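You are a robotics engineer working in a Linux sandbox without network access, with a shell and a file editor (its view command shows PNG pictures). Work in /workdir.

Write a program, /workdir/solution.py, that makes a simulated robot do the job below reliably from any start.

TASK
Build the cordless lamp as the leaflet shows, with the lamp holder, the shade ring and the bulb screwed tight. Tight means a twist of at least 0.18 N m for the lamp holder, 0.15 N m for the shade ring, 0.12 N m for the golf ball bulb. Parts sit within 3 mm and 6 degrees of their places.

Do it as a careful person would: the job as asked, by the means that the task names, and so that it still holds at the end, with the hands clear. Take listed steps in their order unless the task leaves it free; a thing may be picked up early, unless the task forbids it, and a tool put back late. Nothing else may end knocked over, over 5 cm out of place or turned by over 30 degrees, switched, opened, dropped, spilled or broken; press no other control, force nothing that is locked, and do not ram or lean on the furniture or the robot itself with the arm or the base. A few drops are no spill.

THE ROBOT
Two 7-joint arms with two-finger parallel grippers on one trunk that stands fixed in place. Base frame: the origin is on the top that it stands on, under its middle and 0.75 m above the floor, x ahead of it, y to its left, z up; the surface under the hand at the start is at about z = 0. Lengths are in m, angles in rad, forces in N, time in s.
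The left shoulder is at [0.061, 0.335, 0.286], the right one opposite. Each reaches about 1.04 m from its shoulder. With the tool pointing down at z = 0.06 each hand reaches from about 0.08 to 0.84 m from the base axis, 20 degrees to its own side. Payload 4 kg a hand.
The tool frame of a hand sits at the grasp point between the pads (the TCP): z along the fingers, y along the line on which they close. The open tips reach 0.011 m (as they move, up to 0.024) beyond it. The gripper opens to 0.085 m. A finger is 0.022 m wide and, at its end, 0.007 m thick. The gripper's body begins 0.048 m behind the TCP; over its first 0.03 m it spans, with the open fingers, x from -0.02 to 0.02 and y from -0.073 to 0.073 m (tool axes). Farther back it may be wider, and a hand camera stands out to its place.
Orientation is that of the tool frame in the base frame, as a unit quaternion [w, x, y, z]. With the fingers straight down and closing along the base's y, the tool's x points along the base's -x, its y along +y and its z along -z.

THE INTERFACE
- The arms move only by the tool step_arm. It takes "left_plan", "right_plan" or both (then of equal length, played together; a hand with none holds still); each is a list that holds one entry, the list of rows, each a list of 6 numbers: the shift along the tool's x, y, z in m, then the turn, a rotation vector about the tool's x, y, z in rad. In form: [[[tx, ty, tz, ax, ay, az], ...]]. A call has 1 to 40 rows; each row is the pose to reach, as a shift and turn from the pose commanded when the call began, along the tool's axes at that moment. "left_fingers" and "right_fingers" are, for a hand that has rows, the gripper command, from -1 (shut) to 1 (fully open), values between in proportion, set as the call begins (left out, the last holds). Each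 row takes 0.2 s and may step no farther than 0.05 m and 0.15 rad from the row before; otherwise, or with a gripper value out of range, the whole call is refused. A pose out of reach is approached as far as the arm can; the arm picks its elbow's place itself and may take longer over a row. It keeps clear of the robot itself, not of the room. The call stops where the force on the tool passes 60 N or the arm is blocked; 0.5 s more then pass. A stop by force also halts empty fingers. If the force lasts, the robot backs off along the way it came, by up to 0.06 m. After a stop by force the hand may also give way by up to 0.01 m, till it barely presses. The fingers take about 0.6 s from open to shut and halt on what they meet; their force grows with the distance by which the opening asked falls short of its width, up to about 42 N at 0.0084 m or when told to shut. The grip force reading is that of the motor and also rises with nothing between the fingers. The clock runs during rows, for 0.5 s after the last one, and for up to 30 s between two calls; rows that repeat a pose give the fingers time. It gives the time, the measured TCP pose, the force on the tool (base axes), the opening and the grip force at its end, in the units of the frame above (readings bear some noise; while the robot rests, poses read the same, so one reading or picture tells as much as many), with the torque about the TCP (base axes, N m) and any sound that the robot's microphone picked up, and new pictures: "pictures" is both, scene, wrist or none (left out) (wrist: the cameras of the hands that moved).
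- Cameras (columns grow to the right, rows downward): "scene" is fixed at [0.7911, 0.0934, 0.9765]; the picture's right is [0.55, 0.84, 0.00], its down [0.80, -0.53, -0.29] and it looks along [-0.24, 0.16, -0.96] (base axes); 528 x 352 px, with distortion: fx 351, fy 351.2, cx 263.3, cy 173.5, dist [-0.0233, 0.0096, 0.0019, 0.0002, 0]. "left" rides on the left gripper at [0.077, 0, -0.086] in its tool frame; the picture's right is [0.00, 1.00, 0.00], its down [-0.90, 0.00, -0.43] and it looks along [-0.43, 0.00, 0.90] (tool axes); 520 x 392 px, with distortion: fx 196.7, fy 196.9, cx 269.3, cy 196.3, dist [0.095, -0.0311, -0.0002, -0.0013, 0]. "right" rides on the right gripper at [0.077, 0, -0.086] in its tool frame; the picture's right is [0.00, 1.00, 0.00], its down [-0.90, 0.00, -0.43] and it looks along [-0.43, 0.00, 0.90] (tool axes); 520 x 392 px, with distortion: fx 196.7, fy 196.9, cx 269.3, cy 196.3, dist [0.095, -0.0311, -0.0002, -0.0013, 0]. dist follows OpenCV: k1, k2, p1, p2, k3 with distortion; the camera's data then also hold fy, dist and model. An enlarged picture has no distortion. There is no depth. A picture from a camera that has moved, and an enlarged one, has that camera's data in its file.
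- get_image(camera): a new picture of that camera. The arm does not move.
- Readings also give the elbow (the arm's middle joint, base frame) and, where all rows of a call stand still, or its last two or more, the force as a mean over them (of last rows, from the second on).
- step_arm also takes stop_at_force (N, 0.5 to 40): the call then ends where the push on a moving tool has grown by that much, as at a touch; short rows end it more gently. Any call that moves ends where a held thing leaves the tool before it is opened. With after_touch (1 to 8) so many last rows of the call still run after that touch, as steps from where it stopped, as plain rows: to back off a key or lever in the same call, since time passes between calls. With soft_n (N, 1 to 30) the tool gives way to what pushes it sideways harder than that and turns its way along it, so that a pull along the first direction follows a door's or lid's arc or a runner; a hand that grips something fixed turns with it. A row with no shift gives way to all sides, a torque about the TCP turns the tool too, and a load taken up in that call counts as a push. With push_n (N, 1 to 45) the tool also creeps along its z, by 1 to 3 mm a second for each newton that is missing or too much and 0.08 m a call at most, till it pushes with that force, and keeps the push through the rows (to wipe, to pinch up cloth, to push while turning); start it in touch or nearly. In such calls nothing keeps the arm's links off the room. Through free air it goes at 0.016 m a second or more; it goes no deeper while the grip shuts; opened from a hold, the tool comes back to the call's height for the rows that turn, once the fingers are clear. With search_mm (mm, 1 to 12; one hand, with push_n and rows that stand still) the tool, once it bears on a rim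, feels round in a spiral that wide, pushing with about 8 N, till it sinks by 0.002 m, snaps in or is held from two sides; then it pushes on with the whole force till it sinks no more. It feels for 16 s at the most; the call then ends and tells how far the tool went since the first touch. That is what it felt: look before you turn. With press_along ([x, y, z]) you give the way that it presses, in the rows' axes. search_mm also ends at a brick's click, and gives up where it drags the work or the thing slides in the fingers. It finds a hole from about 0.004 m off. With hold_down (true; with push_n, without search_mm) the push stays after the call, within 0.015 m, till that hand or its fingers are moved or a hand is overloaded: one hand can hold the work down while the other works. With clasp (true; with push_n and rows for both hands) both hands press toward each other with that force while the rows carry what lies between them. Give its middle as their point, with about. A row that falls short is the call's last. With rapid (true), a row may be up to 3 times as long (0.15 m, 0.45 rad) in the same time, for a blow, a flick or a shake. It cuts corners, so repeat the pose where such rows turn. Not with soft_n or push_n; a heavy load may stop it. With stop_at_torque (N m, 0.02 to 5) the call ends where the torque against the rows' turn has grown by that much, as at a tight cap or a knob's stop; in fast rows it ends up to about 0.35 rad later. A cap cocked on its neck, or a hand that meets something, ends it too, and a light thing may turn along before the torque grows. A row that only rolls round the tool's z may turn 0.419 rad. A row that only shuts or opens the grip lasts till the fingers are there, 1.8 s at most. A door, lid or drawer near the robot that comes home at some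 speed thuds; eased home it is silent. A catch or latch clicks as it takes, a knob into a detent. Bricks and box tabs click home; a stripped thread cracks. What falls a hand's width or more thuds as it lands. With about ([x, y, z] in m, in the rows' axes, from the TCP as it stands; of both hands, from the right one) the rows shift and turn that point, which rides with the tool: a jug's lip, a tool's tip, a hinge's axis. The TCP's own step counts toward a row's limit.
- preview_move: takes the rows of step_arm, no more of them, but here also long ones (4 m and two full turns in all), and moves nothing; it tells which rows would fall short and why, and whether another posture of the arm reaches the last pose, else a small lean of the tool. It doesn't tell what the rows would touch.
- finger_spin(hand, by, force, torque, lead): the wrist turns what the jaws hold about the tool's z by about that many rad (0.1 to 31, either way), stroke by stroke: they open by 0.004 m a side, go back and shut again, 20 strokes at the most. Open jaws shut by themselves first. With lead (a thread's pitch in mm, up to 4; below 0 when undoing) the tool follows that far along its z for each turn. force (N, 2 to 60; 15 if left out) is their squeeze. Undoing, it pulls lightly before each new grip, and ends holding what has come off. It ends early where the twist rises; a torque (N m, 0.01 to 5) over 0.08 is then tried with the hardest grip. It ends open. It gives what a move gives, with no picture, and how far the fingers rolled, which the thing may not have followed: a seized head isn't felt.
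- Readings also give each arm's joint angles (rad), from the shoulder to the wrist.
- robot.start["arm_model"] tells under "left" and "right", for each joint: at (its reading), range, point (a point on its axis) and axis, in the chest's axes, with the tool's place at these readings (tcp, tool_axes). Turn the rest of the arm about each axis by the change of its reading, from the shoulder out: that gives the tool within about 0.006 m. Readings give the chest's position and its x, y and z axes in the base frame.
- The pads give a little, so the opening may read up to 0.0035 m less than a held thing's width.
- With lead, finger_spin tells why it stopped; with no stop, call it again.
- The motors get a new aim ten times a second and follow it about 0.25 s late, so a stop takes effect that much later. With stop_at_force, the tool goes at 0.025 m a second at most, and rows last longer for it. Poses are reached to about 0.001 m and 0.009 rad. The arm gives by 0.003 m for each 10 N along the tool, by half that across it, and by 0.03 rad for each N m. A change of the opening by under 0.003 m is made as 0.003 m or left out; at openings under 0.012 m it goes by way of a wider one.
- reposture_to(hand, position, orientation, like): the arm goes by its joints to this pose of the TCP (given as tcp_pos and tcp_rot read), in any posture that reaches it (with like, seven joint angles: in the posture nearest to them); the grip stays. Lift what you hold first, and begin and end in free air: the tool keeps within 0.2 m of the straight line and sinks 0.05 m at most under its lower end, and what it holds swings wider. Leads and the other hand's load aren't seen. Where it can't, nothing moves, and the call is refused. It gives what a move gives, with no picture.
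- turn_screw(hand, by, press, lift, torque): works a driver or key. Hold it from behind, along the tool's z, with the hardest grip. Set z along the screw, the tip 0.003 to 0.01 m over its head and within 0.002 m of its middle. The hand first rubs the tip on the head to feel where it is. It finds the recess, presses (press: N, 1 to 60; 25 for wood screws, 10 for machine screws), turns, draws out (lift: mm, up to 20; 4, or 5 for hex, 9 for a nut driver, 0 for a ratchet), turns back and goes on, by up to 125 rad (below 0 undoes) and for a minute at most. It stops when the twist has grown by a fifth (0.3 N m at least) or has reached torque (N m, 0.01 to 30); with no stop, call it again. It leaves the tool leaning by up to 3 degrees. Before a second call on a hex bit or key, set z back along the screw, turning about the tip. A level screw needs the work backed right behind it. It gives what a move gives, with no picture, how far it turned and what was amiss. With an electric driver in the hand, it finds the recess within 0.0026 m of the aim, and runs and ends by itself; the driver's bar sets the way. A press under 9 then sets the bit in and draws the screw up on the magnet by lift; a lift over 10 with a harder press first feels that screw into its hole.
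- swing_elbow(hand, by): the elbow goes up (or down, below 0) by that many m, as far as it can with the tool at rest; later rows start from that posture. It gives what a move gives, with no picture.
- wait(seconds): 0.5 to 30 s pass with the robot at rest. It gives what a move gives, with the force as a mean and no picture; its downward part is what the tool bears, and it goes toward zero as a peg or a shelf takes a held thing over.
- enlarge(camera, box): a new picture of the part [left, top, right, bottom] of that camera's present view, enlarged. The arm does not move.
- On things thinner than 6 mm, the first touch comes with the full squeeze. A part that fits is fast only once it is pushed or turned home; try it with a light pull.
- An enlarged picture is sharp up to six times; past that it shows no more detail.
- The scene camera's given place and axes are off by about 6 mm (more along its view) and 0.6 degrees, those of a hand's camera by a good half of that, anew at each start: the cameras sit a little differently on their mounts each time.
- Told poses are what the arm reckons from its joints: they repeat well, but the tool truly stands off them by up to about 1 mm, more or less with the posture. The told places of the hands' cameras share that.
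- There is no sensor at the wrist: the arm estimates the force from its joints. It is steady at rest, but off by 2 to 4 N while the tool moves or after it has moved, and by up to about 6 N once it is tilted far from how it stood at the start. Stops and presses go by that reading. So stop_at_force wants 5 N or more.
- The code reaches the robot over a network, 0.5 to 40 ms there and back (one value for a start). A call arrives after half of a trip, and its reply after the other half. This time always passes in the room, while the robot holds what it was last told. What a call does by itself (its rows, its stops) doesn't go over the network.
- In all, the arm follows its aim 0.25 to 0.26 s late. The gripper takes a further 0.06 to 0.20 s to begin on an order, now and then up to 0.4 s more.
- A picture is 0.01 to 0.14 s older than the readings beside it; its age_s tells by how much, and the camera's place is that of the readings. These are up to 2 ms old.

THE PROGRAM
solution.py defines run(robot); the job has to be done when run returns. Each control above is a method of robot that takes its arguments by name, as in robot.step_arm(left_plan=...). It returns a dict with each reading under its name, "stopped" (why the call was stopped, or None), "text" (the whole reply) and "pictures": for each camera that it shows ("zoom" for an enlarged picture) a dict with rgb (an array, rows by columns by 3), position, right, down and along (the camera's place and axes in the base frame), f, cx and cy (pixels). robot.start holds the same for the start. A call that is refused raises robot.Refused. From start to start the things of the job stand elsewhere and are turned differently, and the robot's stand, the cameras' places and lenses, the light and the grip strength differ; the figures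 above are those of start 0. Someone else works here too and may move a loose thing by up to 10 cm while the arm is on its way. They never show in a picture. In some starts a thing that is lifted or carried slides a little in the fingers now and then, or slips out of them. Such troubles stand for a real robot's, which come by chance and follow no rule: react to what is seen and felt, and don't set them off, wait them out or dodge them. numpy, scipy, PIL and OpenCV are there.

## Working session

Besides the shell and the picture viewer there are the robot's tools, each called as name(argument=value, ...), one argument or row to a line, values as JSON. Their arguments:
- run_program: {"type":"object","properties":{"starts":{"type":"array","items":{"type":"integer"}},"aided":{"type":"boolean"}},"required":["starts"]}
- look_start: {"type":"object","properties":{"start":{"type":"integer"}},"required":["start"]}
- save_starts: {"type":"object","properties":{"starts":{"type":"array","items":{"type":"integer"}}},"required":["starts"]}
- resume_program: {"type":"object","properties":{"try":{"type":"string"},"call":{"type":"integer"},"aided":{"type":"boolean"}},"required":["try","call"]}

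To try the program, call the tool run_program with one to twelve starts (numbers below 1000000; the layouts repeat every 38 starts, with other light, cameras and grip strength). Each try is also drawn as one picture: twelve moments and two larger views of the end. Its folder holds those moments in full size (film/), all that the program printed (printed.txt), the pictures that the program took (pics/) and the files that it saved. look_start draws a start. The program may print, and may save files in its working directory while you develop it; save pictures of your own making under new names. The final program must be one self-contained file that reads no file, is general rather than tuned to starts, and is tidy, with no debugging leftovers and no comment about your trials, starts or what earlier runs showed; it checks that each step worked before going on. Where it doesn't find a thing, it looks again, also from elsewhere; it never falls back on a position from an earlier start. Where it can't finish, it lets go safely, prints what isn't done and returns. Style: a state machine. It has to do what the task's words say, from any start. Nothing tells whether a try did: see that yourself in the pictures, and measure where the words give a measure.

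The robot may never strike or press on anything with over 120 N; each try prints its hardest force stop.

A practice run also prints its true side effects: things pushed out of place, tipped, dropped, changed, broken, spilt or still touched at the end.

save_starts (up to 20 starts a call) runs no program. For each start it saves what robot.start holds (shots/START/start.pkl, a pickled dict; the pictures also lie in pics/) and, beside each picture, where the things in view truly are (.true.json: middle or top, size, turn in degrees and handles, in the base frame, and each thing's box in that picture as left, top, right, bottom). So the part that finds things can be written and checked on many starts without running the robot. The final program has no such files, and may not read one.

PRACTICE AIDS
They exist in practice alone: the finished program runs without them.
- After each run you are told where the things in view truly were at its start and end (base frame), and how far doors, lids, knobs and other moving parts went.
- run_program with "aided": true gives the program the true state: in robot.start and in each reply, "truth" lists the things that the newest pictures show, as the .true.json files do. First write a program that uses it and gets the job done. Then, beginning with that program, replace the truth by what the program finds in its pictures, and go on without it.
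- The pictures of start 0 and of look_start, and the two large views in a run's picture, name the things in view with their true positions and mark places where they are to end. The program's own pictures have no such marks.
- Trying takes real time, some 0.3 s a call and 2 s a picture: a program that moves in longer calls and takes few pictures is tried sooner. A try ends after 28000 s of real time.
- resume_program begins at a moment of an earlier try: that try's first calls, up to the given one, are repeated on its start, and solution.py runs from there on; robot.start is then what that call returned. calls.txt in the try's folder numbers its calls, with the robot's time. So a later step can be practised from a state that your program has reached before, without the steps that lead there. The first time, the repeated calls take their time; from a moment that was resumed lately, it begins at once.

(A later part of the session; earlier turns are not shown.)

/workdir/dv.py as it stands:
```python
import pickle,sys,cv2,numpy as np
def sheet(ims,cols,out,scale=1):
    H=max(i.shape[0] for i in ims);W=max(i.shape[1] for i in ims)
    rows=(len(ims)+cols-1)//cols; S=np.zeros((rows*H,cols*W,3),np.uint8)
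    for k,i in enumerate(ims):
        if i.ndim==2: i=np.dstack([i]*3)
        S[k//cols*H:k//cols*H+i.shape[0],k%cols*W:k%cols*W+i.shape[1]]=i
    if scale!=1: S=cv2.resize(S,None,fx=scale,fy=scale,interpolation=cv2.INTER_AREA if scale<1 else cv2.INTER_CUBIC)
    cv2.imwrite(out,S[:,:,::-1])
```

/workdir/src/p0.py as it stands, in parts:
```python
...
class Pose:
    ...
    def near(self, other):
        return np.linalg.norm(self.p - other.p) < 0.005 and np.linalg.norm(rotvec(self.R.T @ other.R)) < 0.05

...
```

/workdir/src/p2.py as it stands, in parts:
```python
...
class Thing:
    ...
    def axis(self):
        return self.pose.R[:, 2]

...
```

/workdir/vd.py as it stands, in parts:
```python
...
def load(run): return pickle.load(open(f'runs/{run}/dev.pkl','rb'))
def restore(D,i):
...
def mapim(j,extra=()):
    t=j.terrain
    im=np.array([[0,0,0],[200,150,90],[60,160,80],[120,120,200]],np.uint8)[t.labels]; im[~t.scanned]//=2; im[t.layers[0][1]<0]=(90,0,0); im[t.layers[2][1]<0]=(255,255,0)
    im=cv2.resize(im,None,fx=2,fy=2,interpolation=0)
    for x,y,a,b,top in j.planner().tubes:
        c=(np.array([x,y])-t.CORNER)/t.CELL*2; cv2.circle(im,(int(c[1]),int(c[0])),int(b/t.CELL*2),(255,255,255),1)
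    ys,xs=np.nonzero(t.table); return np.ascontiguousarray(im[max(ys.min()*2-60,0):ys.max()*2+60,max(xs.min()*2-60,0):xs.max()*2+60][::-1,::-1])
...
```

```bash
cd /workdir && sed -n 301,600p src/p4.py
```

```text
                        return State.CALIBRATE
        return State.FIND_LAMP

    def calibrate(self):
        """Finds how the hand's camera sits by looking at the lamp from several sides."""
        arm, sightings, dots = self.arm, [], []
        base, tip = self.on_lamp(BASE, 0.0), self.lamp_top()
        outward = bearing(self.axis - arm.chain.shoulder)
        arm.mount_error = spun(0.0)
        for aside, tilt in ((1.9, 0.0), (1.3, 0.87), (0.0, 0.0), (-1.3, 0.87), (-1.9, 0.0)):
            axes = tool_axes(outward + aside, tilt)
            if not self.travel(Pose(tip.middle + UP * 0.08 - axes[:, 2] * 0.011, axes)):
                continue
            seen, view = self.measure(tip, 0.02)
            if seen.score > 0.45:
                sightings.append((view.frame, seen.at(ROD_TIP.height), tip.at(ROD_TIP.height)[2]))
            if tilt == 0:
                seen, view = self.measure(base, 0.02, rise=0.01)
                if seen.score > 0.6:
                    sightings.append((view.frame, seen.at(0.014), 0.014))
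                    dots.append(darkest_dot(view, seen))
        if len(sightings) < 5:
            return State.FIND_LAMP
        arm.mount_error, self.axis, miss = mount_error(sightings)
        if miss > 0.002:
            return State.CALIBRATE
        self.dot = min(dots, key=lambda dot: dot[0])[1] if dots else None
        self.scan(self.axis, 0.19)
        return State.SURVEY

    def survey(self):
        """Looks over the table, piece by piece."""
        while (spot := self.terrain.next_pending(self.searching)) is not None:
            self.scan(spot, 0.19)
            if self.searching and self.likeliest(self.loose):
                break
        return State.FIND

    def find(self):
        """Looks afresh for the next part where it was last seen, each time from another side."""
        known = self.likeliest(self.loose)
        if known is None:
            if self.visits[self.done, State.SURVEY] > 2:
                return State.GIVE_UP
            self.terrain.pending = self.terrain.within(self.axis, 0.55)
            self.searching = self.toppled = True
            return State.SURVEY
        earlier = self.visits[self.done, State.FIND] - 1
        self.scan(known.middle, 0.15, 0.05 * min(earlier, 1) * turn(UP * 2.4 * earlier)[:, 0])
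        self.target = self.likeliest(thing for thing in self.loose if span(thing.middle, known.middle) < 0.05)
        return State.GRASP if self.target else State.FIND

    def grasp(self):
        """Hovers over the part, measures it once more, and takes it."""
        arm, target, kind = self.arm, self.target, self.target.kind
        plan, onward = self.plan_grasp(target), State.ALIGN
        if not plan:
            plan, onward = self.plan_grasp(target, to_fit=False), State.SET_DOWN
        if not plan or not self.travel(plan.pose.shifted(UP * Planner.HOVER)):
            return State.FIND
        arm.grip(plan.opening, 2)
        upright = target.axis[2] > 0.98 and kind not in BALLS
        seen, _ = self.measure(posed(kind, target.middle) if upright else target, 0.01, 0.0004,
                               0.003 if upright else 0.1)
        if seen.score < 0.45 or span(seen.middle, target.middle) > 0.007:
            self.doubted.append(target.middle)
            self.toppled = True
            return State.FIND
        correction = swing(target.axis, seen.axis)
        pose = Pose(seen.middle + correction @ (plan.pose.p - target.middle), correction @ plan.pose.R)
        arm.aim = arm.pose
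        if not (arm.follow([pose.shifted(UP * Planner.HOVER)]) and self.feel_to(pose.shifted(UP * 0.01), 0.005)
                and self.feel_to(pose, 0.0025)):
            arm.follow([pose.shifted(UP * Planner.HOVER)], 0.012)
            return State.FIND
        if kind.two_way and seen.axis @ arm.pose.R[:, 2] > 0:
            seen = posed(kind, seen.middle, -seen.axis)
        if not self.close_on(plan.width):
            self.let_go()
            return State.FIND
        self.held = Thing(kind, arm.pose.inverse @ seen.pose)
        self.loose = [thing for thing in self.loose if thing is not target]
        arm.follow([arm.aim.shifted(UP * 0.035)], 0.007, settle=1)
        return onward if self.inspect() else State.RECOVER

    def put_down(self, suits):
        """Puts the held part on a free spot of the table where it suits."""
        kind, planner = self.held.kind, self.planner()
        axes = [UP] * (kind is not BULB) + around(8, math.pi / 2) * (kind is not SHADE)
        for spot, axis in sorted(product(planner.free_spots(kind, self.arm.pose.p)[:20:2], axes),
                                 key=lambda choice: choice[1][2] < 0.5):
            thing = resting(kind, spot, axis)
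            plan = planner.placement(thing, self.present_grip(), planner.HOVER)
            if plan and suits(thing) and self.travel(plan.pose.shifted(UP * 0.02)):
                self.feel_to(plan.pose.shifted(UP * -0.002), 0.0015)
                self.let_go()
                thing.score = 1.0
                self.loose.append(thing)
                return True
            if not self.holding():
                break
        return False

    def set_down(self):
        """Moves a part that can't be fitted from this grip to where it can be taken anew."""
        if self.put_down(self.plan_grasp):
            return State.FIND
        return State.GIVE_UP if self.holding() else State.RECOVER

    def align(self):
        """Brings the part over the lamp, with its axis on the lamp's."""
        arm, step = self.arm, self.step
        plan = self.placement(self.planner(), self.present_grip())
        if not plan:
            return State.SET_DOWN
        tilt = math.asin(plan.pose.R[2, 0])
        if not (self.sight(bearing(plan.pose.R[:, 0]), max(tilt, 0.0))
                and self.travel(self.coaxial(plan.pose, step.meets + 0.015))):
            return State.ALIGN if self.holding() else State.RECOVER
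        for _ in range(3):
            if not self.inspect():
                return State.RECOVER
            goal = self.coaxial(arm.pose, step.meets + 0.008)
            settled = span(goal.p, arm.pose.p) < 0.002 and angle_between(self.carried().axis, UP) < 0.04
            arm.aim = arm.pose
            arm.follow([goal], 0.005, settle=1)
            if settled:
                break
        return State.LOWER

    def coaxial(self, pose, height):
        """The tool pose next to this one that holds the part upright at a height on the lamp's axis."""
        axes = swing(pose.R @ self.held.axis, UP) @ pose.R
        return Pose(level(self.axis, height) - axes @ self.held.pose.p, axes)

    def lower(self):
        """Threads the part on and takes it down till it rests."""
        arm, step = self.arm, self.step
        start = arm.aim

        def at(height, aside=0.0):
            return start.shifted(aside + UP * (height - step.meets - 0.008))

        def height():
            return self.carried().pose.p[2]

        entered = max(step.meets - 0.008, step.lands + 0.002)
        for aside in [np.zeros(3)] + [0.0015 * way for way in around(6, math.pi / 2)]:
            arm.follow([at(step.meets + 0.004, aside)], 0.004)
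            if self.feel_to(at(entered, aside), 0.0015) or not self.holding():
                break
            arm.follow([at(step.meets + 0.004, aside)], 0.004)
        else:
            return State.ALIGN
        for _ in range(4):
            if not self.holding() or height() < step.lands + 0.006:
                break
            self.feel_to(at(step.lands + 0.004, aside / 2), 0.005)
        if not self.holding():
            return State.RECOVER
        self.feel_to(at(step.lands - 0.003, aside / 2), 0.001)
        if height() > step.lands + 0.004:
            arm.follow([at(step.meets + 0.015)], 0.01)
            return State.ALIGN
        self.let_go()
        self.turned = 0.0
        return State.SCREW if step.thread else State.CHECK

    def screw(self):
        """Turns the part on in long strokes, and near its seat in short ones till it is tight."""
        arm, step, kind = self.arm, self.step, self.step.kind
        full = 2 * math.pi * step.thread / step.pitch

        def height(turned):
            return step.lands - step.thread * min(turned / full, 1.0)

        grip = spun(bearing(self.axis - arm.chain.shoulder) + STROKE / 2) @ next(grips(kind, 0.0)).pose
        part = self.on_lamp(kind, height(self.turned))
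        if not self.travel((part.pose @ grip).shifted(UP * 0.05), beside=[part]):
            return State.SCREW
        arm.grip(kind.width + 0.012, 2)
        if not self.centre_on(part):
            return State.CHECK
        pose = self.on_lamp(kind, height(self.turned)).pose @ grip
        arm.aim = arm.pose
        going = arm.follow([pose.shifted(UP * 0.05)]) and self.feel_to(pose, 0.004)
        wrist, twist, nips = 0.0, 0.0, 0
        while going and twist < step.twist and nips < 10 and self.turned < 2 * full:
            free = full - NIP - self.turned
            angle = NIP if nips or -6 * NIP < free < NIP else min(free, STROKE) if free > 0 else 4 * NIP
            if wrist + angle > STROKE + NIP:
                arm.roll(-wrist, 0.4)
                wrist = 0.0
            going = self.close_on(kind.width)
            if going:
                twist = self.stroke(angle, height(self.turned) - height(self.turned + angle), 0.001 * min(nips, 3))
                wrist, self.turned = wrist + angle, self.turned + angle
                nips = nips + 1 if twist > 0.1 else 0
        self.let_go()
        self.centre_on(self.on_lamp(kind, step.seat))
        return State.CHECK if twist >= step.twist else State.SCREW

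    def stroke(self, angle, sink, push):
        """One turn of the wrist. Gives the twist at its end: what falls away as the fingers open.

        The push keeps the base from turning on the table.
        """
        arm = self.arm
        arm.roll(angle, 0.4 if angle > 2 * NIP else 0.1, sink + push)
        loaded = arm.moment[2]
        arm.grip(self.width + 0.008, 3)
        twist = loaded - arm.moment[2]
        if push:
            arm.follow([arm.aim.shifted(UP * push)])
        return twist

    def check(self):
        """Looks whether the part is at its place: seen at a slant, a wrong height shows as a shift."""
        step = self.step
        part = self.on_lamp(step.kind, step.seat)
        for slants in ((0.6, 0.45), (-0.45, -0.3), (0.3, 0.15)):
            distance = max(0.26, 0.4 - step.seat)
            if self.travel(self.planner(part).viewpoint(self.arm.mount, part.middle, distance, slants), beside=[part]):
                seen, _ = self.measure(part, 0.008)
                if seen.score > 0.35 and span(seen.middle, self.axis) < 0.0035:
                    self.done += 1
                    self.doubted, self.toppled = [], False
                    if step.kind is HOLDER:
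                        self.find_dot()
                    return State.FIND if self.done < len(STEPS) else State.FINISH
        self.toppled = True
        return State.FIND

    def recover(self):
        """After a part has left the fingers: it is either on the lamp or somewhere on the table."""
        if self.axis is None:
            return State.PARK
        if self.holding():
            return State.ALIGN
        lost_at = self.carried().middle if self.held else self.arm.pose.p
        self.let_go()
        self.toppled = True
        if span(lost_at, self.axis) < 0.02:
            return State.SCREW if self.step.thread else State.CHECK
        self.scan(lost_at, 0.19)
        return State.FIND

    def finish(self):
        self.rest(self.arm)
        print("The lamp is built.")
        return State.END

    def give_up(self):
        print("Not done:", ", ".join(step.kind.name for step in STEPS[self.done:]))
        if self.holding():
            self.put_down(lambda thing: True)
        self.rest(self.arm)
        return State.END


def run(robot):
    Job(robot).run()
```

```bash
cd /workdir && cat dev.py mk.sh ed.py
```

```text
# ======== development harness (never part of the final program)
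import pickle, time, traceback, copy
np.set_printoptions(precision=3, suppress=True, linewidth=220)
LOGF = None
TRUTH = {}
T0 = time.time()
NOW = [0.0, 0, 0]
NAMES = {'foot collar':'foot collar','large ball':'large crystal ball','medium ball':'medium crystal ball','small ball':'small crystal ball','spacer':'spacer','neck sleeve':'neck sleeve','lamp holder':'lamp holder','shade ring':'shade ring','bulb':'golf ball bulb','shade':'drum shade','lamp base':'lamp base','rod tip':'lamp base',"holder's top":'lamp holder'}
def log(*a):
    print(f'[{NOW[0]:6.1f} r{time.time()-T0:5.0f} c{NOW[1]}]', *a, file=LOGF, flush=True)
def mm(v): return np.round(np.asarray(v)*1000,1)
class Spy:
    def __init__(s, robot): s.r = robot; s.start = robot.start; s.Refused = robot.Refused
    def __getattr__(s, name):
        f = getattr(s.r, name)
        def call(**k):
            r = f(**k); NOW[1] += 1
            if 'time_s' in r: NOW[0] = r['time_s']
            if r.get('pictures'): NOW[2] += 1; TRUTH['now'] = r.get('truth') or []
            if name not in ('get_image', 'enlarge'):
                side = k.get('hand') or ('left' if 'left_plan' in k else 'right')
                rows = k.get(side + '_plan', [[]])[0]
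                odd = [l for l in r['text'].split('\n') if any(w in l for w in ('reach', 'sound', 'thud', 'click', 'crack', 'short'))]
                log('    ', name[:5], len(rows), {a[-7:]: round(b, 3) for a, b in k.items() if isinstance(b, (int, float))}, 'p', mm(r[side+'_tcp_pos']), 'F', np.round(r[side+'_contact_force'],1), 'Mz', r[side+'_moment'][2], 'w', round(r[side+'_grip_width']*1000,1), r[side+'_grasp_force'], 'q', np.round(r[side+'_joint angles'],1), r['stopped'] or '', *odd)
            return r
        return call
def versus(t):
    c = [x for x in TRUTH.get('now', []) if x['name'] == NAMES.get(t.kind.name)]
    if not c: return 'at %s' % mm(t.middle)
    x = min(c, key=lambda x: np.linalg.norm(t.middle - x['centre']))
    return 'at %s err %s tilt %.1f/%s' % (mm(t.middle), mm(t.middle - x['centre']), math.degrees(angle_between(t.axis, UP)), x.get('tilt'))
def shot(view, things, tag):
    im = view.rgb.copy()
    for t in things:
        if t.kind.name == 'peg':
            cv2.circle(im, tuple(view.project(t.middle).round().astype(int).tolist()), int(t.kind.radius / view.pixel_size(t.middle)), (0, 255, 255), 1); continue
        P, n, w = edges_of(t, view)
        for u, ww in zip(view.project(P), w): cv2.circle(im, tuple(int(round(v)) for v in u), 0, (255, 0, 0) if ww > .6 else (0, 0, 255), -1)
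        u = view.project(t.middle); cv2.putText(im, f'{t.kind.name[:9]} {t.score:.2f}', (int(np.clip(u[0]-30, 0, 400)), int(np.clip(u[1]-t.kind.radius/view.pixel_size(t.middle)-4, 26, 380))), 0, 0.45, (255, 255, 0), 1)
    cv2.putText(im, f'{NOW[1]} {tag}', (3, 12), 0, 0.45, (0, 255, 255), 1)
    cv2.imwrite(f'o{NOW[1]:04d}_{tag}.jpg', im[..., ::-1], [cv2.IMWRITE_JPEG_QUALITY, 88])
REC = []
def wrapf(name, after):
    f = globals()[name]
    def g(*a, **k):
        r = f(*a, **k); after(r, *a, **k); return r
    globals()[name] = g
def wrapm(cls, name, before=None, after=None):
    f = getattr(cls, name)
    def g(self, *a, **k):
        if before: before(self, *a, **k)
        r = f(self, *a, **k)
        if after: after(self, r, *a, **k)
        return r
    setattr(cls, name, g)
def plain(t): return (t.kind.name, t.pose.p, t.pose.R, t.score, t.kind.radius)
def keepview(view, tag, **more):
    REC.append(dict(call=NOW[1], tag=tag, frame=(view.frame.p, view.frame.R), truth=TRUTH.get('now'), f=view.focal, c=view.centre, png=cv2.imencode('.jpg', view.rgb, [cv2.IMWRITE_JPEG_QUALITY, 97, cv2.IMWRITE_JPEG_SAMPLING_FACTOR, cv2.IMWRITE_JPEG_SAMPLING_FACTOR_444])[1], **more))
DEPTH = [0]
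_rec = recognise
def recognise(view, kinds, known=(), toppled=False):
    DEPTH[0] += 1; r = _rec(view, kinds, known, toppled); DEPTH[0] -= 1
    for t in r: log('  saw', t.kind.name, round(t.score, 2), versus(t))
    shot(view, r + (clutter(view, list(known) + r) if len(kinds) != 1 or kinds[0] is not BASE else []), 'scan'); keepview(view, 'scan', known=[plain(t) for t in known], found=[plain(t) for t in r], kinds=[k.name for k in kinds]); return r
def _bf(r, guesses, view, *a, **k):
    if not DEPTH[0]:
        log('  fit', r.kind.name, round(r.score, 2), 'moved', mm(r.middle - guesses[0].middle), versus(r)); shot(view, [r], 'fit'); keepview(view, 'fit', guess=plain(guesses[0]), found=[plain(r)], args=a)
wrapf('best_fit', _bf)
wrapf('mount_error', lambda r, s: log('  MOUNT', len(s), mm(r[0].p), mm(rotvec(r[0].R)), 'axis', mm(r[1]), 'miss', mm(r[2])))
def describe(g): return 'none' if not g else 'merit %.2f head %.0f tilt %.0f open %.0f p %s' % (g.merit, math.degrees(bearing(g.pose.R[:, 0])), math.degrees(math.asin(np.clip(g.pose.R[2, 0], -1, 1))), g.opening * 1000, mm(g.pose.p))
wrapm(Planner, 'grasp', after=lambda s, r, *a: log('  grasp', describe(r)))
wrapm(Job, 'travel', after=lambda s, r, goal, *a, **k: r or log('  TRAVEL FAILED', goal and mm(goal.p)))
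wrapm(Job, 'inspect', after=lambda s, r: log('  held', r, s.held and (mm(s.held.pose.p), s.held.axis)))
wrapm(Job, 'stroke', after=lambda s, r, *a: log('  TWIST %.2f' % r, 'at %.2f' % (s.turned + a[0]), np.round(a, 4)))
wrapf('darkest_dot', lambda r, v, b: log('  DOT %.2f %.0f' % (r[0], math.degrees(bearing(r[1]))), [x['yaw'] for x in TRUTH['now'] if x['name'] == 'lamp base']))
wrapf('spoked', lambda r, s, v: log('  SPOKE %.0f' % (math.degrees(bearing(r.pose.R[:, 0])) % 120), [x['yaw'] % 120 for x in TRUTH['now'] if x['name'] == 'drum shade']))
def snapshot(job):
    d = {k: v for k, v in job.__dict__.items() if k in ('axis', 'dot', 'done', 'toppled', 'width', 'turned')}
    d.update(side=job.arm.side, err=(job.arm.mount_error.p, job.arm.mount_error.R), mount=(job.arm.mount.p, job.arm.mount.R), loose=[plain(t) for t in job.loose], target=job.target and plain(job.target), held=job.held and plain(job.held), q=job.arm.q, pose=(job.arm.pose.p, job.arm.pose.R),
             labels=cv2.imencode('.png', job.terrain.labels)[1], scanned=cv2.imencode('.png', job.terrain.scanned.astype(np.uint8))[1])
    return d
SNAP = []
def entering(name):
    def f(job):
        log('STATE', name, STEPS[min(job.done, len(STEPS) - 1)].kind.name, job.done); SNAP.append(dict(snapshot(job), state=name, call=NOW[1]))
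        if job.done >= STOP_AFTER and name not in ('finish', 'give_up'): raise StopIteration
    return f
for _s in State:
    if _s is not State.END: wrapm(Job, _s.name.lower(), before=entering(_s.name.lower()))
def run(robot):
    global LOGF
    LOGF = open('log.txt', 'w')
    job = Job(Spy(robot))
    try: job.run()
    except StopIteration: pass
    except Exception: log(traceback.format_exc()); print(traceback.format_exc()[-600:])
    pickle.dump(dict(rec=REC, snap=SNAP, start={k: v for k, v in robot.start.items() if k != 'pictures'}), open('dev.pkl', 'wb'))
    print('done', job.done, 'sim', NOW[0], 'real', round(time.time() - T0), 'again', {f'{d}:{s.name}': n for (d, s), n in job.visits.items() if n > 1 or s.name in ('RECOVER', 'SET_DOWN')})
#!/bin/sh
# mk.sh [stop_after]: development build; mk.sh final: plain build
cd /workdir
cat src/p0.py src/p1.py src/p2.py src/p3.py src/p4.py > solution.py
if [ "$1" != final ]; then cat dev.py >> solution.py; echo "STOP_AFTER = ${1:-99}" >> solution.py; fi
python3 -m py_compile solution.py && wc -l solution.py
def sub(path,*pairs):
    s=open(f'/workdir/src/{path}.py').read()
    for a,b in zip(pairs[::2],pairs[1::2]):
        assert s.count(a)==1,(s.count(a),a)
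        s=s.replace(a,b)
    open(f'/workdir/src/{path}.py','w').write(s)
def between(path,a,b,new):
    s=open(f'/workdir/src/{path}.py').read()
    i=s.index(a); j=s.index(b,i+1) if b else len(s)
    open(f'/workdir/src/{path}.py','w').write(s[:i]+new+s[j:])
```

```bash
cd /workdir && cat t20.py; echo ------; cat vd.py; echo -----; cat t15.py; echo ----; cat tw.py; echo ---; cat lg.sh; ls; ls tries 2>/dev/null | tail -20
```

```text
from vd import *
D=load('021_start7'); j=restore(D,len(D['snap'])-2)
a,o=j.arms; C=[]
for x,y,az,el,lean in product((0.45,0.52,0.6),(0.0,-0.06,0.06),(0,-0.25,0.25),(0,0.2,0.4),(0.6,0.8,1.0,1.3,1.57)):
    ax=np.array([-math.sin(az)*math.cos(el),math.cos(az)*math.cos(el),math.sin(el)])
    C.append(((x,y,az,el,lean),posed(BULB,np.array([x,y,0.46+0.2*el]),ax).pose@spun(-lean)))
M=np.full(len(C),9.); info=[]
for way,spin in ((1,0),(-1,math.pi)):
    q=None
    for t in np.radians(np.arange(105,-1,-5)):
        g=spun(spin)@next(grips(BULB,way*t)).pose; P=[b@g for _,b in C]
        if q is None: q,m=a.chain.solve(P); M=np.minimum(M,m); info.append(q.copy())
        q,miss=a.chain.refine(q,np.array([p.p for p in P]),np.array([p.R for p in P]),3,0.0)
        M=np.minimum.reduce([M,a.chain.margin(q),q[:,5]-0.2,np.where(miss<0.001,9,-1)])
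    info.append(q.copy())
for back in (0.012,0.07):
    q,m=o.chain.solve([b@spun(-math.pi/2).shifted(UP*-back) for _,b in C]); M=np.minimum.reduce([M,m,q[:,5]-0.2])
info.append(q)
for i in np.argsort(-M)[:8]: print(C[i][0],M[i].round(2),*[x[i].round(1) for x in info])
for i in [i for i in np.argsort(-M) if C[i][0][1:4]==(0,0,0)][:3]: print(C[i][0],M[i].round(2),*[x[i].round(1) for x in info])
------
exec(''.join(open(f'src/p{i}.py').read() for i in range(5)))
from dv import *
import json,glob,time
np.set_printoptions(precision=2,suppress=True,linewidth=200)
KINDS={'foot collar':COLLAR,'large crystal ball':LARGE_BALL,'medium crystal ball':MEDIUM_BALL,'small crystal ball':SMALL_BALL,'spacer':SPACER,'neck sleeve':SLEEVE,'lamp holder':HOLDER,'shade ring':RING,'golf ball bulb':BULB,'drum shade':SHADE,'lamp base':BASE}
def told(pic): return Pose(np.array(pic['position']),np.column_stack([pic['right'],pic['down'],pic['along']]))
def mk(pic): return View(pic,told(pic))
def draw(view,things,k=1,im=None):
    im=cv2.resize(view.rgb,None,fx=k,fy=k,interpolation=cv2.INTER_CUBIC) if im is None else im
    for t in things:
        P,n,w=edges_of(t,view)
        for u,ww in zip(view.project(P),w):
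            cv2.circle(im,tuple(int(round(v)) for v in (u+.5)*k-.5),1 if k>1 else 0,(255,0,0) if ww>.6 else (0,0,255),-1)
        u=view.project(t.middle)*k
        cv2.putText(im,f'{t.kind.name[:9]} {t.score:.2f}',(int(np.clip(u[0]-30,0,im.shape[1]-110)),int(np.clip(u[1]-t.kind.radius/view.pixel_size(t.middle)*k-4,12,im.shape[0]))),0,0.45,(255,255,0),1)
    return im
import pickle,sys
BYNAME={k.name:k for k in [*KINDS.values(),ROD_TIP,HOLDER_TOP,ROD,TOUCH_DOT]}
def thing(p):
    if p is None: return None
    k=BYNAME.get(p[0]) or tube('peg',p[4]*2000,24); return Thing(k,Pose(p[1],p[2]),p[3])
def load(run): return pickle.load(open(f'runs/{run}/dev.pkl','rb'))
def restore(D,i):
    class R: pass
    r=R(); r.start=dict(D['start']); r.start['pictures']=pickle.load(open('shots/0/start.pkl','rb'))['pictures']
    j=Job(r); s=D['snap'][i]
    j.axis,j.dot,j.done=s['axis'],s['dot'],s['done']; j.arm=j.arms[s['side']=='right']; a=j.arm
    a.mount_error=Pose(*s['err']); a.mount=Pose(*s['mount']); a.q=s['q']; a.pose=a.aim=Pose(*s['pose'])
    j.loose=[thing(p) for p in s['loose']]; j.held=thing(s['held']); j.width=s.get('width',0); o=j.arms[s['side']!='right']; o.pose=Pose(o.chain.shoulder*[1,1.17,1]+[.19,0,.16],np.eye(3))
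    if s['target']: j.target=next((t for t in j.loose if np.allclose(t.pose.p,s['target'][1])),thing(s['target']))
    j.terrain.labels=cv2.imdecode(s['labels'],0); j.terrain.scanned=cv2.imdecode(s['scanned'],0)>0; j.terrain.rebuild()
    return j
def review(r):
    rgb=cv2.imdecode(r['png'],1); return View(dict(rgb=rgb,f=r['f'][0],fy=r['f'][1],cx=r['c'][0],cy=r['c'][1]),Pose(*r['frame']))
def mapim(j,extra=()):
    t=j.terrain
    im=np.array([[0,0,0],[200,150,90],[60,160,80],[120,120,200]],np.uint8)[t.labels]; im[~t.scanned]//=2; im[t.layers[0][1]<0]=(90,0,0); im[t.layers[2][1]<0]=(255,255,0)
    im=cv2.resize(im,None,fx=2,fy=2,interpolation=0)
    for x,y,a,b,top in j.planner().tubes:
        c=(np.array([x,y])-t.CORNER)/t.CELL*2; cv2.circle(im,(int(c[1]),int(c[0])),int(b/t.CELL*2),(255,255,255),1)
    ys,xs=np.nonzero(t.table); return np.ascontiguousarray(im[max(ys.min()*2-60,0):ys.max()*2+60,max(xs.min()*2-60,0):xs.max()*2+60][::-1,::-1])
def ov(run,out='v/a.png',lo=0,hi=9999,tag='',cols=4,scale=1.0):
    fs=[f for f in sorted(glob.glob(f'runs/{run}/o*{tag}.jpg')) if lo<=int(f.split('/o')[-1][:4])<=hi]
    sheet([cv2.imread(f)[...,::-1] for f in fs],cols,out,scale)
-----
from vd import *
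D=load('020_start0')
def rect(t,x,grow=0):
    l=(t.places-x['centre'])@turn(UP*math.radians(x['yaw'])); return (abs(l[...,0])<x['size'][0]/2+grow)&(abs(l[...,1])<x['size'][1]/2+grow)
for n in map(int,sys.argv[1:]):
    T={}
    for f in glob.glob(f'shots/{n}/pics/*.true.json'):
        for x in json.load(open(f))['things']: T[x['name']]=x
    if not {'golf ball bulb','lamp shade tray','lamp base'}<=set(T): print(n,'missing'); continue
    b=T['golf ball bulb']; tr=T['lamp shade tray']
    if b['tilt']<45: continue
    if n==int(sys.argv[1]): print(b)
    j=restore(D,0); t=j.terrain; t.labels[:]=1; t.labels[rect(t,tr)]=2; t.scanned[:]=True
    if 'cordless lamp leaflet' in T: t.labels[rect(t,T['cordless lamp leaflet'],.01)]=0
    t.rebuild(); j.axis=level(T['lamp base']['centre'],0); j.done=10; j.arm=j.arms[int(j.axis[1]<0)]
    for o in j.arms: o.pose=Pose(o.chain.shoulder*[1,1.17,1]+[.19,0,.16],np.eye(3))
    seat=level(np.array(tr['centre'])+turn(UP*math.radians(tr['yaw']))@[.0804,-.0996,0],.012)
    out=[]
    for yaw in range(0,360,45):
        bulb=posed(BULB,np.array(b['centre']),turn(UP*math.radians(yaw))[:,0])
        if min(span(bulb.at(h),seat)-r for h,r in((.031,.0175),(.007,.0066)))<0.0115: out.append('x'); continue
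        j.loose=[bulb,posed(tube('peg',26,24),seat)]
        t0=time.time(); g=j.plan_grasp(bulb); tag='F'
        if not g: g=j.plan_grasp(bulb,False); tag='m'
        out.append(f'{tag}{g.merit:.1f}/{g.width*1000:.0f}' if g else 'NONE')
    print(n,'reach %.2f seat %.0f'%(span(bulb.middle,j.arm.chain.shoulder),1000*span(bulb.middle,seat)),*out,'%.1fs'%(time.time()-t0),flush=True)
----
# twist readings and true angles per screwed part
from vd import *
import re
N=['lamp base','lamp holder','drum shade','shade ring','golf ball bulb']
w=lambda a:int((a+180)%360-180)
for run in sorted(glob.glob('runs/'+sys.argv[1]+'*')):
    D=load(run[5:]); S=D['snap']; L=open(run+'/log.txt').read().split('\n')
    T=[(int(m[1]),float(m[2]),float(m[3])) for l in L if (m:=re.search(r'c(\d+)\] +TWIST (\S+) at (\S+)',l))]
    first={}; line=run[9:]
    for done,name in ((7,N[1]),(9,N[3]),(10,N[4])):
        I=[i for i,s in enumerate(S) if s['state']=='screw' and s['done']==done]
        if not I or I[-1]+1>=len(S): continue
        lo,hi=S[I[0]]['call'],S[I[-1]+1]['call']
        R=[{x['name']:x['yaw'] for x in r['truth']} for r in D['rec'] if lo<r['call']<=hi]
        if len(R)<2 or N[0] not in R[0] or N[0] not in R[-1]: continue
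        a,b=R[0],R[-1]; first[name]=a
        rel=lambda n,p:w(-(b[n]-b[p])+(first[n][n]-first[n][p])+(180 if n==N[4] else 0))
        line+=f"\n   {name[-6:]} base {w(a[N[0]]-b[N[0]])} "+' '.join(f"{n[-4:]} {rel(n,N[0] if n==N[1] else N[1])}" for n in first)+(f" shade {int((b[N[2]]-b[N[0]]+60)%120-60)}" if done>8 else '')+' | '+' '.join('%.2f'%t for c,t,at in T if lo<c<=hi)[-36:]+' @%.2f'%max([at for c,t,at in T if lo<c<=hi]+[0])
    print(line)
---
#!/bin/sh
# lg.sh run from to
awk "/$2/,/$3/" /workdir/runs/$1/log.txt | sed 's/ q \[[^]]*\]//; s/  */ /g; s/ r *[0-9]* c/ c/; s/step_ //; s/(left hand): //; s/(right hand): //; s/stopped in row/STOP/' | cut -c1-${4:-150}
__pycache__
dev.py
dv.py
ed.py
lg.sh
mk.sh
mont.py
old
pics
runs
shots
solution.py
src
st.py
start0
t1.py
t10.py
t11.py
t12.py
t13.py
t14.py
t15.py
t16.py
t17.py
t18.py
t19.py
t2.py
t20.py
t3.py
t4.py
t5.py
t6.py
t7.py
t8.py
t9.py
tw.py
v
vd.py
x1.py
xlib.py
```

```bash
cd /workdir && python3 tw.py 021
```

```text
start0
   holder base 8 lder 48 | 0 0.05 0.08 0.10 0.19 0.32 0.35 0.52 @26.13
   e ring base 0 lder 53 ring 8 shade -19 |  0.02 0.04 0.08 0.01 -0.01 0.12 0.30 @19.10
   l bulb base 6 lder 54 ring 7 bulb -1 shade -19 | 0.07 0.06 0.08 -0.06 0.09 0.20 0.38 @15.96
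start1
   holder base 0 lder 42 | 5 0.04 0.04 0.01 0.11 0.20 0.33 0.39 @25.88
   e ring base 1 lder 43 ring 7 shade -15 | .01 -0.02 0.07 0.07 -0.06 -0.11 0.25 @19.10
   l bulb base 2 lder 44 ring 5 bulb 3 shade -16 | 6 0.03 0.03 0.09 0.10 0.12 0.19 0.32 @15.96
start10
   holder base 2 lder 40 |  0.07 0.05 -0.01 0.09 0.21 0.27 0.36 @25.88
   e ring base 0 lder 44 ring 7 shade 4 | 0.03 -0.02 0.04 0.04 -0.02 0.06 0.32 @19.10
start12
   holder base 0 lder 43 | 5 0.06 0.09 0.03 0.10 0.14 0.18 0.39 @25.88
   e ring base 0 lder 49 ring 8 shade 7 | 0.04 0.01 0.02 -0.03 -0.03 0.08 0.33 @19.10
   l bulb base 5 lder 53 ring 8 bulb 0 shade 3 | 0.00 0.00 0.01 -0.01 0.09 0.20 0.31 @15.96
start2
   holder base 4 lder 37 | -0.05 -0.05 0.12 0.07 0.23 0.27 0.38 @26.13
   e ring base 11 lder 44 ring 12 shade 7 |  -0.07 0.02 0.04 0.05 0.11 0.11 0.25 @19.85
   l bulb base 23 lder 46 ring 12 bulb 1 shade 5 |  -0.03 0.02 0.08 0.16 0.09 0.07 0.27 @16.71
start21
   holder base 50 lder 38 |  -0.08 0.02 0.05 0.06 0.12 0.11 0.38 @28.88
start3
start4
start5
   holder base 2 lder 44 | 1 0.01 0.13 0.11 0.21 0.28 0.29 0.43 @26.13
   e ring base 1 lder 48 ring 8 shade -14 |  0.01 0.03 0.06 0.03 -0.12 0.12 0.35 @19.10
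   l bulb base 8 lder 49 ring 8 bulb 1 shade -15 | 5 0.01 0.04 0.17 0.17 0.21 0.20 0.31 @16.71
start6
   holder base 0 lder 43 | 0.12 -0.09 0.17 -0.01 0.19 0.27 0.42 @25.88
   e ring base 32 lder 56 ring 9 shade -16 | -0.05 0.18 -0.01 0.11 0.17 0.14 0.40 @19.85
   l bulb base 0 lder 59 ring 10 bulb 0 shade -21 | -0.10 0.10 -0.02 -0.05 -0.07 0.29 @15.71
start7
   holder base 2 lder 41 | 9 0.05 0.12 0.05 0.05 0.14 0.26 0.40 @26.88
   e ring base 1 lder 41 ring 8 shade 9 | 0.12 -0.01 0.10 0.00 -0.08 0.03 0.29 @20.10
start9
   holder base 4 lder 42 | 1 0.01 0.05 0.02 0.05 0.22 0.26 0.37 @26.88
   e ring base 14 lder 44 ring 7 shade 1 | .03 -0.03 0.00 -0.05 -0.02 0.16 0.32 @20.10
   l bulb base 3 lder 44 ring 7 bulb 0 shade 1 |  0.08 0.09 -0.02 0.01 0.04 0.20 0.36 @16.71
```

```bash
cd /workdir && cat > t21.py <<'E'
from vd import *
for run in sorted(glob.glob('runs/021*')):
    D=load(run[5:]); j=restore(D,len(D['snap'])-1); t=j.terrain
    P=t.places[t.table]; near=P[abs(P[:,0]-0.5)<0.02]
    print(run[9:],j.arm.side,'axis',j.axis[:2],'table x',P[:,0].min().round(2),P[:,0].max().round(2),'y',P[:,1].min().round(2),P[:,1].max().round(2),'at x=.5: y',near[:,1].min().round(2),near[:,1].max().round(2), 'start', np.array(D['start']['left_tcp_pos']), np.array(D['start']['right_tcp_pos']))
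E
python3 t21.py; grep -n "STOP\|stopped" runs/020_start21/log.txt | tail -5 | cut -c1-250
```

```text
start0 left axis [0.38 0.16] table x -0.25 0.82 y -0.42 0.65 at x=.5: y -0.24 0.61 start [0.53 0.4  0.26] [ 0.38 -0.01  0.25]
start1 left axis [0.44 0.28] table x -0.25 0.85 y -0.36 0.73 at x=.5: y -0.21 0.58 start [0.43 0.5  0.27] [0.38 0.02 0.32]
start10 right axis [ 0.49 -0.35] table x -0.09 0.98 y -0.82 0.46 at x=.5: y -0.79 0.26 start [ 0.37 -0.04  0.36] [ 0.36 -0.47  0.35]
start12 right axis [ 0.33 -0.3 ] table x -0.25 0.83 y -0.77 0.46 at x=.5: y -0.58 0.17 start [ 0.54 -0.03  0.28] [ 0.17 -0.66  0.34]
start2 left axis [0.45 0.26] table x -0.2 0.88 y -0.37 0.73 at x=.5: y -0.22 0.68 start [0.39 0.37 0.34] [ 0.51 -0.47  0.3 ]
start21 right axis [ 0.51 -0.32] table x -0.25 0.99 y -0.81 0.54 at x=.5: y -0.8 0.25 start [ 0.45 -0.08  0.36] [ 0.45 -0.6   0.28]
start3 left axis [0.47 0.22] table x -0.19 0.83 y -0.4 0.66 at x=.5: y -0.27 0.64 start [0.5  0.53 0.3 ] [ 0.49 -0.52  0.26]
start4 right axis [ 0.49 -0.4 ] table x -0.12 0.96 y -0.83 0.44 at x=.5: y -0.74 0.33 start [ 0.46 -0.04  0.36] [ 0.17 -0.66  0.33]
start5 left axis [0.39 0.23] table x -0.25 0.85 y -0.44 0.72 at x=.5: y -0.24 0.57 start [0.39 0.49 0.35] [0.37 0.03 0.35]
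start6 left axis [0.45 0.23] table x -0.25 0.87 y -0.45 0.7 at x=.5: y -0.24 0.63 start [0.5  0.51 0.31] [ 0.38 -0.02  0.33]
start7 right axis [ 0.38 -0.32] table x -0.25 0.82 y -0.76 0.56 at x=.5: y -0.59 0.14 start [ 0.54 -0.07  0.32] [ 0.36 -0.55  0.25]
start9 left axis [0.53 0.32] table x -0.22 0.94 y -0.36 0.79 at x=.5: y -0.22 0.78 start [0.43 0.48 0.3 ] [0.37 0.03 0.29]
650:[1106.8 r 1748 c550]      step_ 29 {'_torque': 0.2} p [ 514.4 -322.3  275.3] F [ 1.   0.5 -1.5] Mz -0.14 w 39.6 21.2 q [-0.6  0.6 -1.   1.5  0.5  1.4 -0.2] stopped in row 2 (right hand): the torque grew by the amount asked; the commanded pose is 
669:[1129.5 r 1831 c569]      step_ 29 {'_torque': 0.2} p [ 514.9 -322.6  275.4] F [-0.6  0.6 -0.2] Mz -0.18 w 39.6 21.8 q [-0.6  0.5 -0.9  1.5  0.4  1.3 -0.5] stopped in row 2 (right hand): the torque grew by the amount asked; the commanded pose is 
688:[1152.5 r 1916 c588]      step_ 29 {'_torque': 0.2} p [ 515.8 -321.8  275.5] F [-0.5  0.8 -0.1] Mz -0.24 w 40.0 21.3 q [-0.5  0.5 -0.8  1.5  0.4  1.3 -0.8] stopped in row 2 (right hand): the torque grew by the amount asked; the commanded pose is 
707:[1175.4 r 2006 c607]      step_ 29 {'_torque': 0.2} p [ 515.8 -322.   275.5] F [ 0.7  0.1 -0.1] Mz -0.18 w 40.0 20.5 q [-0.4  0.5 -0.7  1.5  0.3  1.3 -1.1] stopped in row 2 (right hand): the torque grew by the amount asked; the commanded pose is 
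1162:[2892.6 r 4057 c1137]      step_ 16 {} p [ -95.8 -703.   394.1] F [1.2 0.8 0.3] Mz 0.03 w 84.8 0.1 q [-1.3  0.2  0.6  1.5  0.2  1.5 -0.8] stopped in row 4 (right hand): the force on the tool passed its limit at 68 N (the readings are from after 
```

```bash
cd /workdir && ls runs/021_start7 | grep -v '^o0' ; ls runs/021_start7/film | head -20; python3 - <<'E'
from vd import *
ims=[]
for r in ('021_start7','021_start9'):
    D=load(r); j=restore(D,len(D['snap'])-1); m=mapim(j); ims.append(cv2.resize(m,(560,460)))
sheet(ims,2,'v/a.png')
E
```

```text
calls.txt
dev.pkl
film
film.png
log.txt
pics
printed.txt
solution.py
00_0s.png
01_41s.png
02_83s.png
03_126s.png
04_187s.png
05_270s.png
06_419s.png
07_584s.png
08_757s.png
09_886s.png
10_1037s.png
11_1182s.png
```

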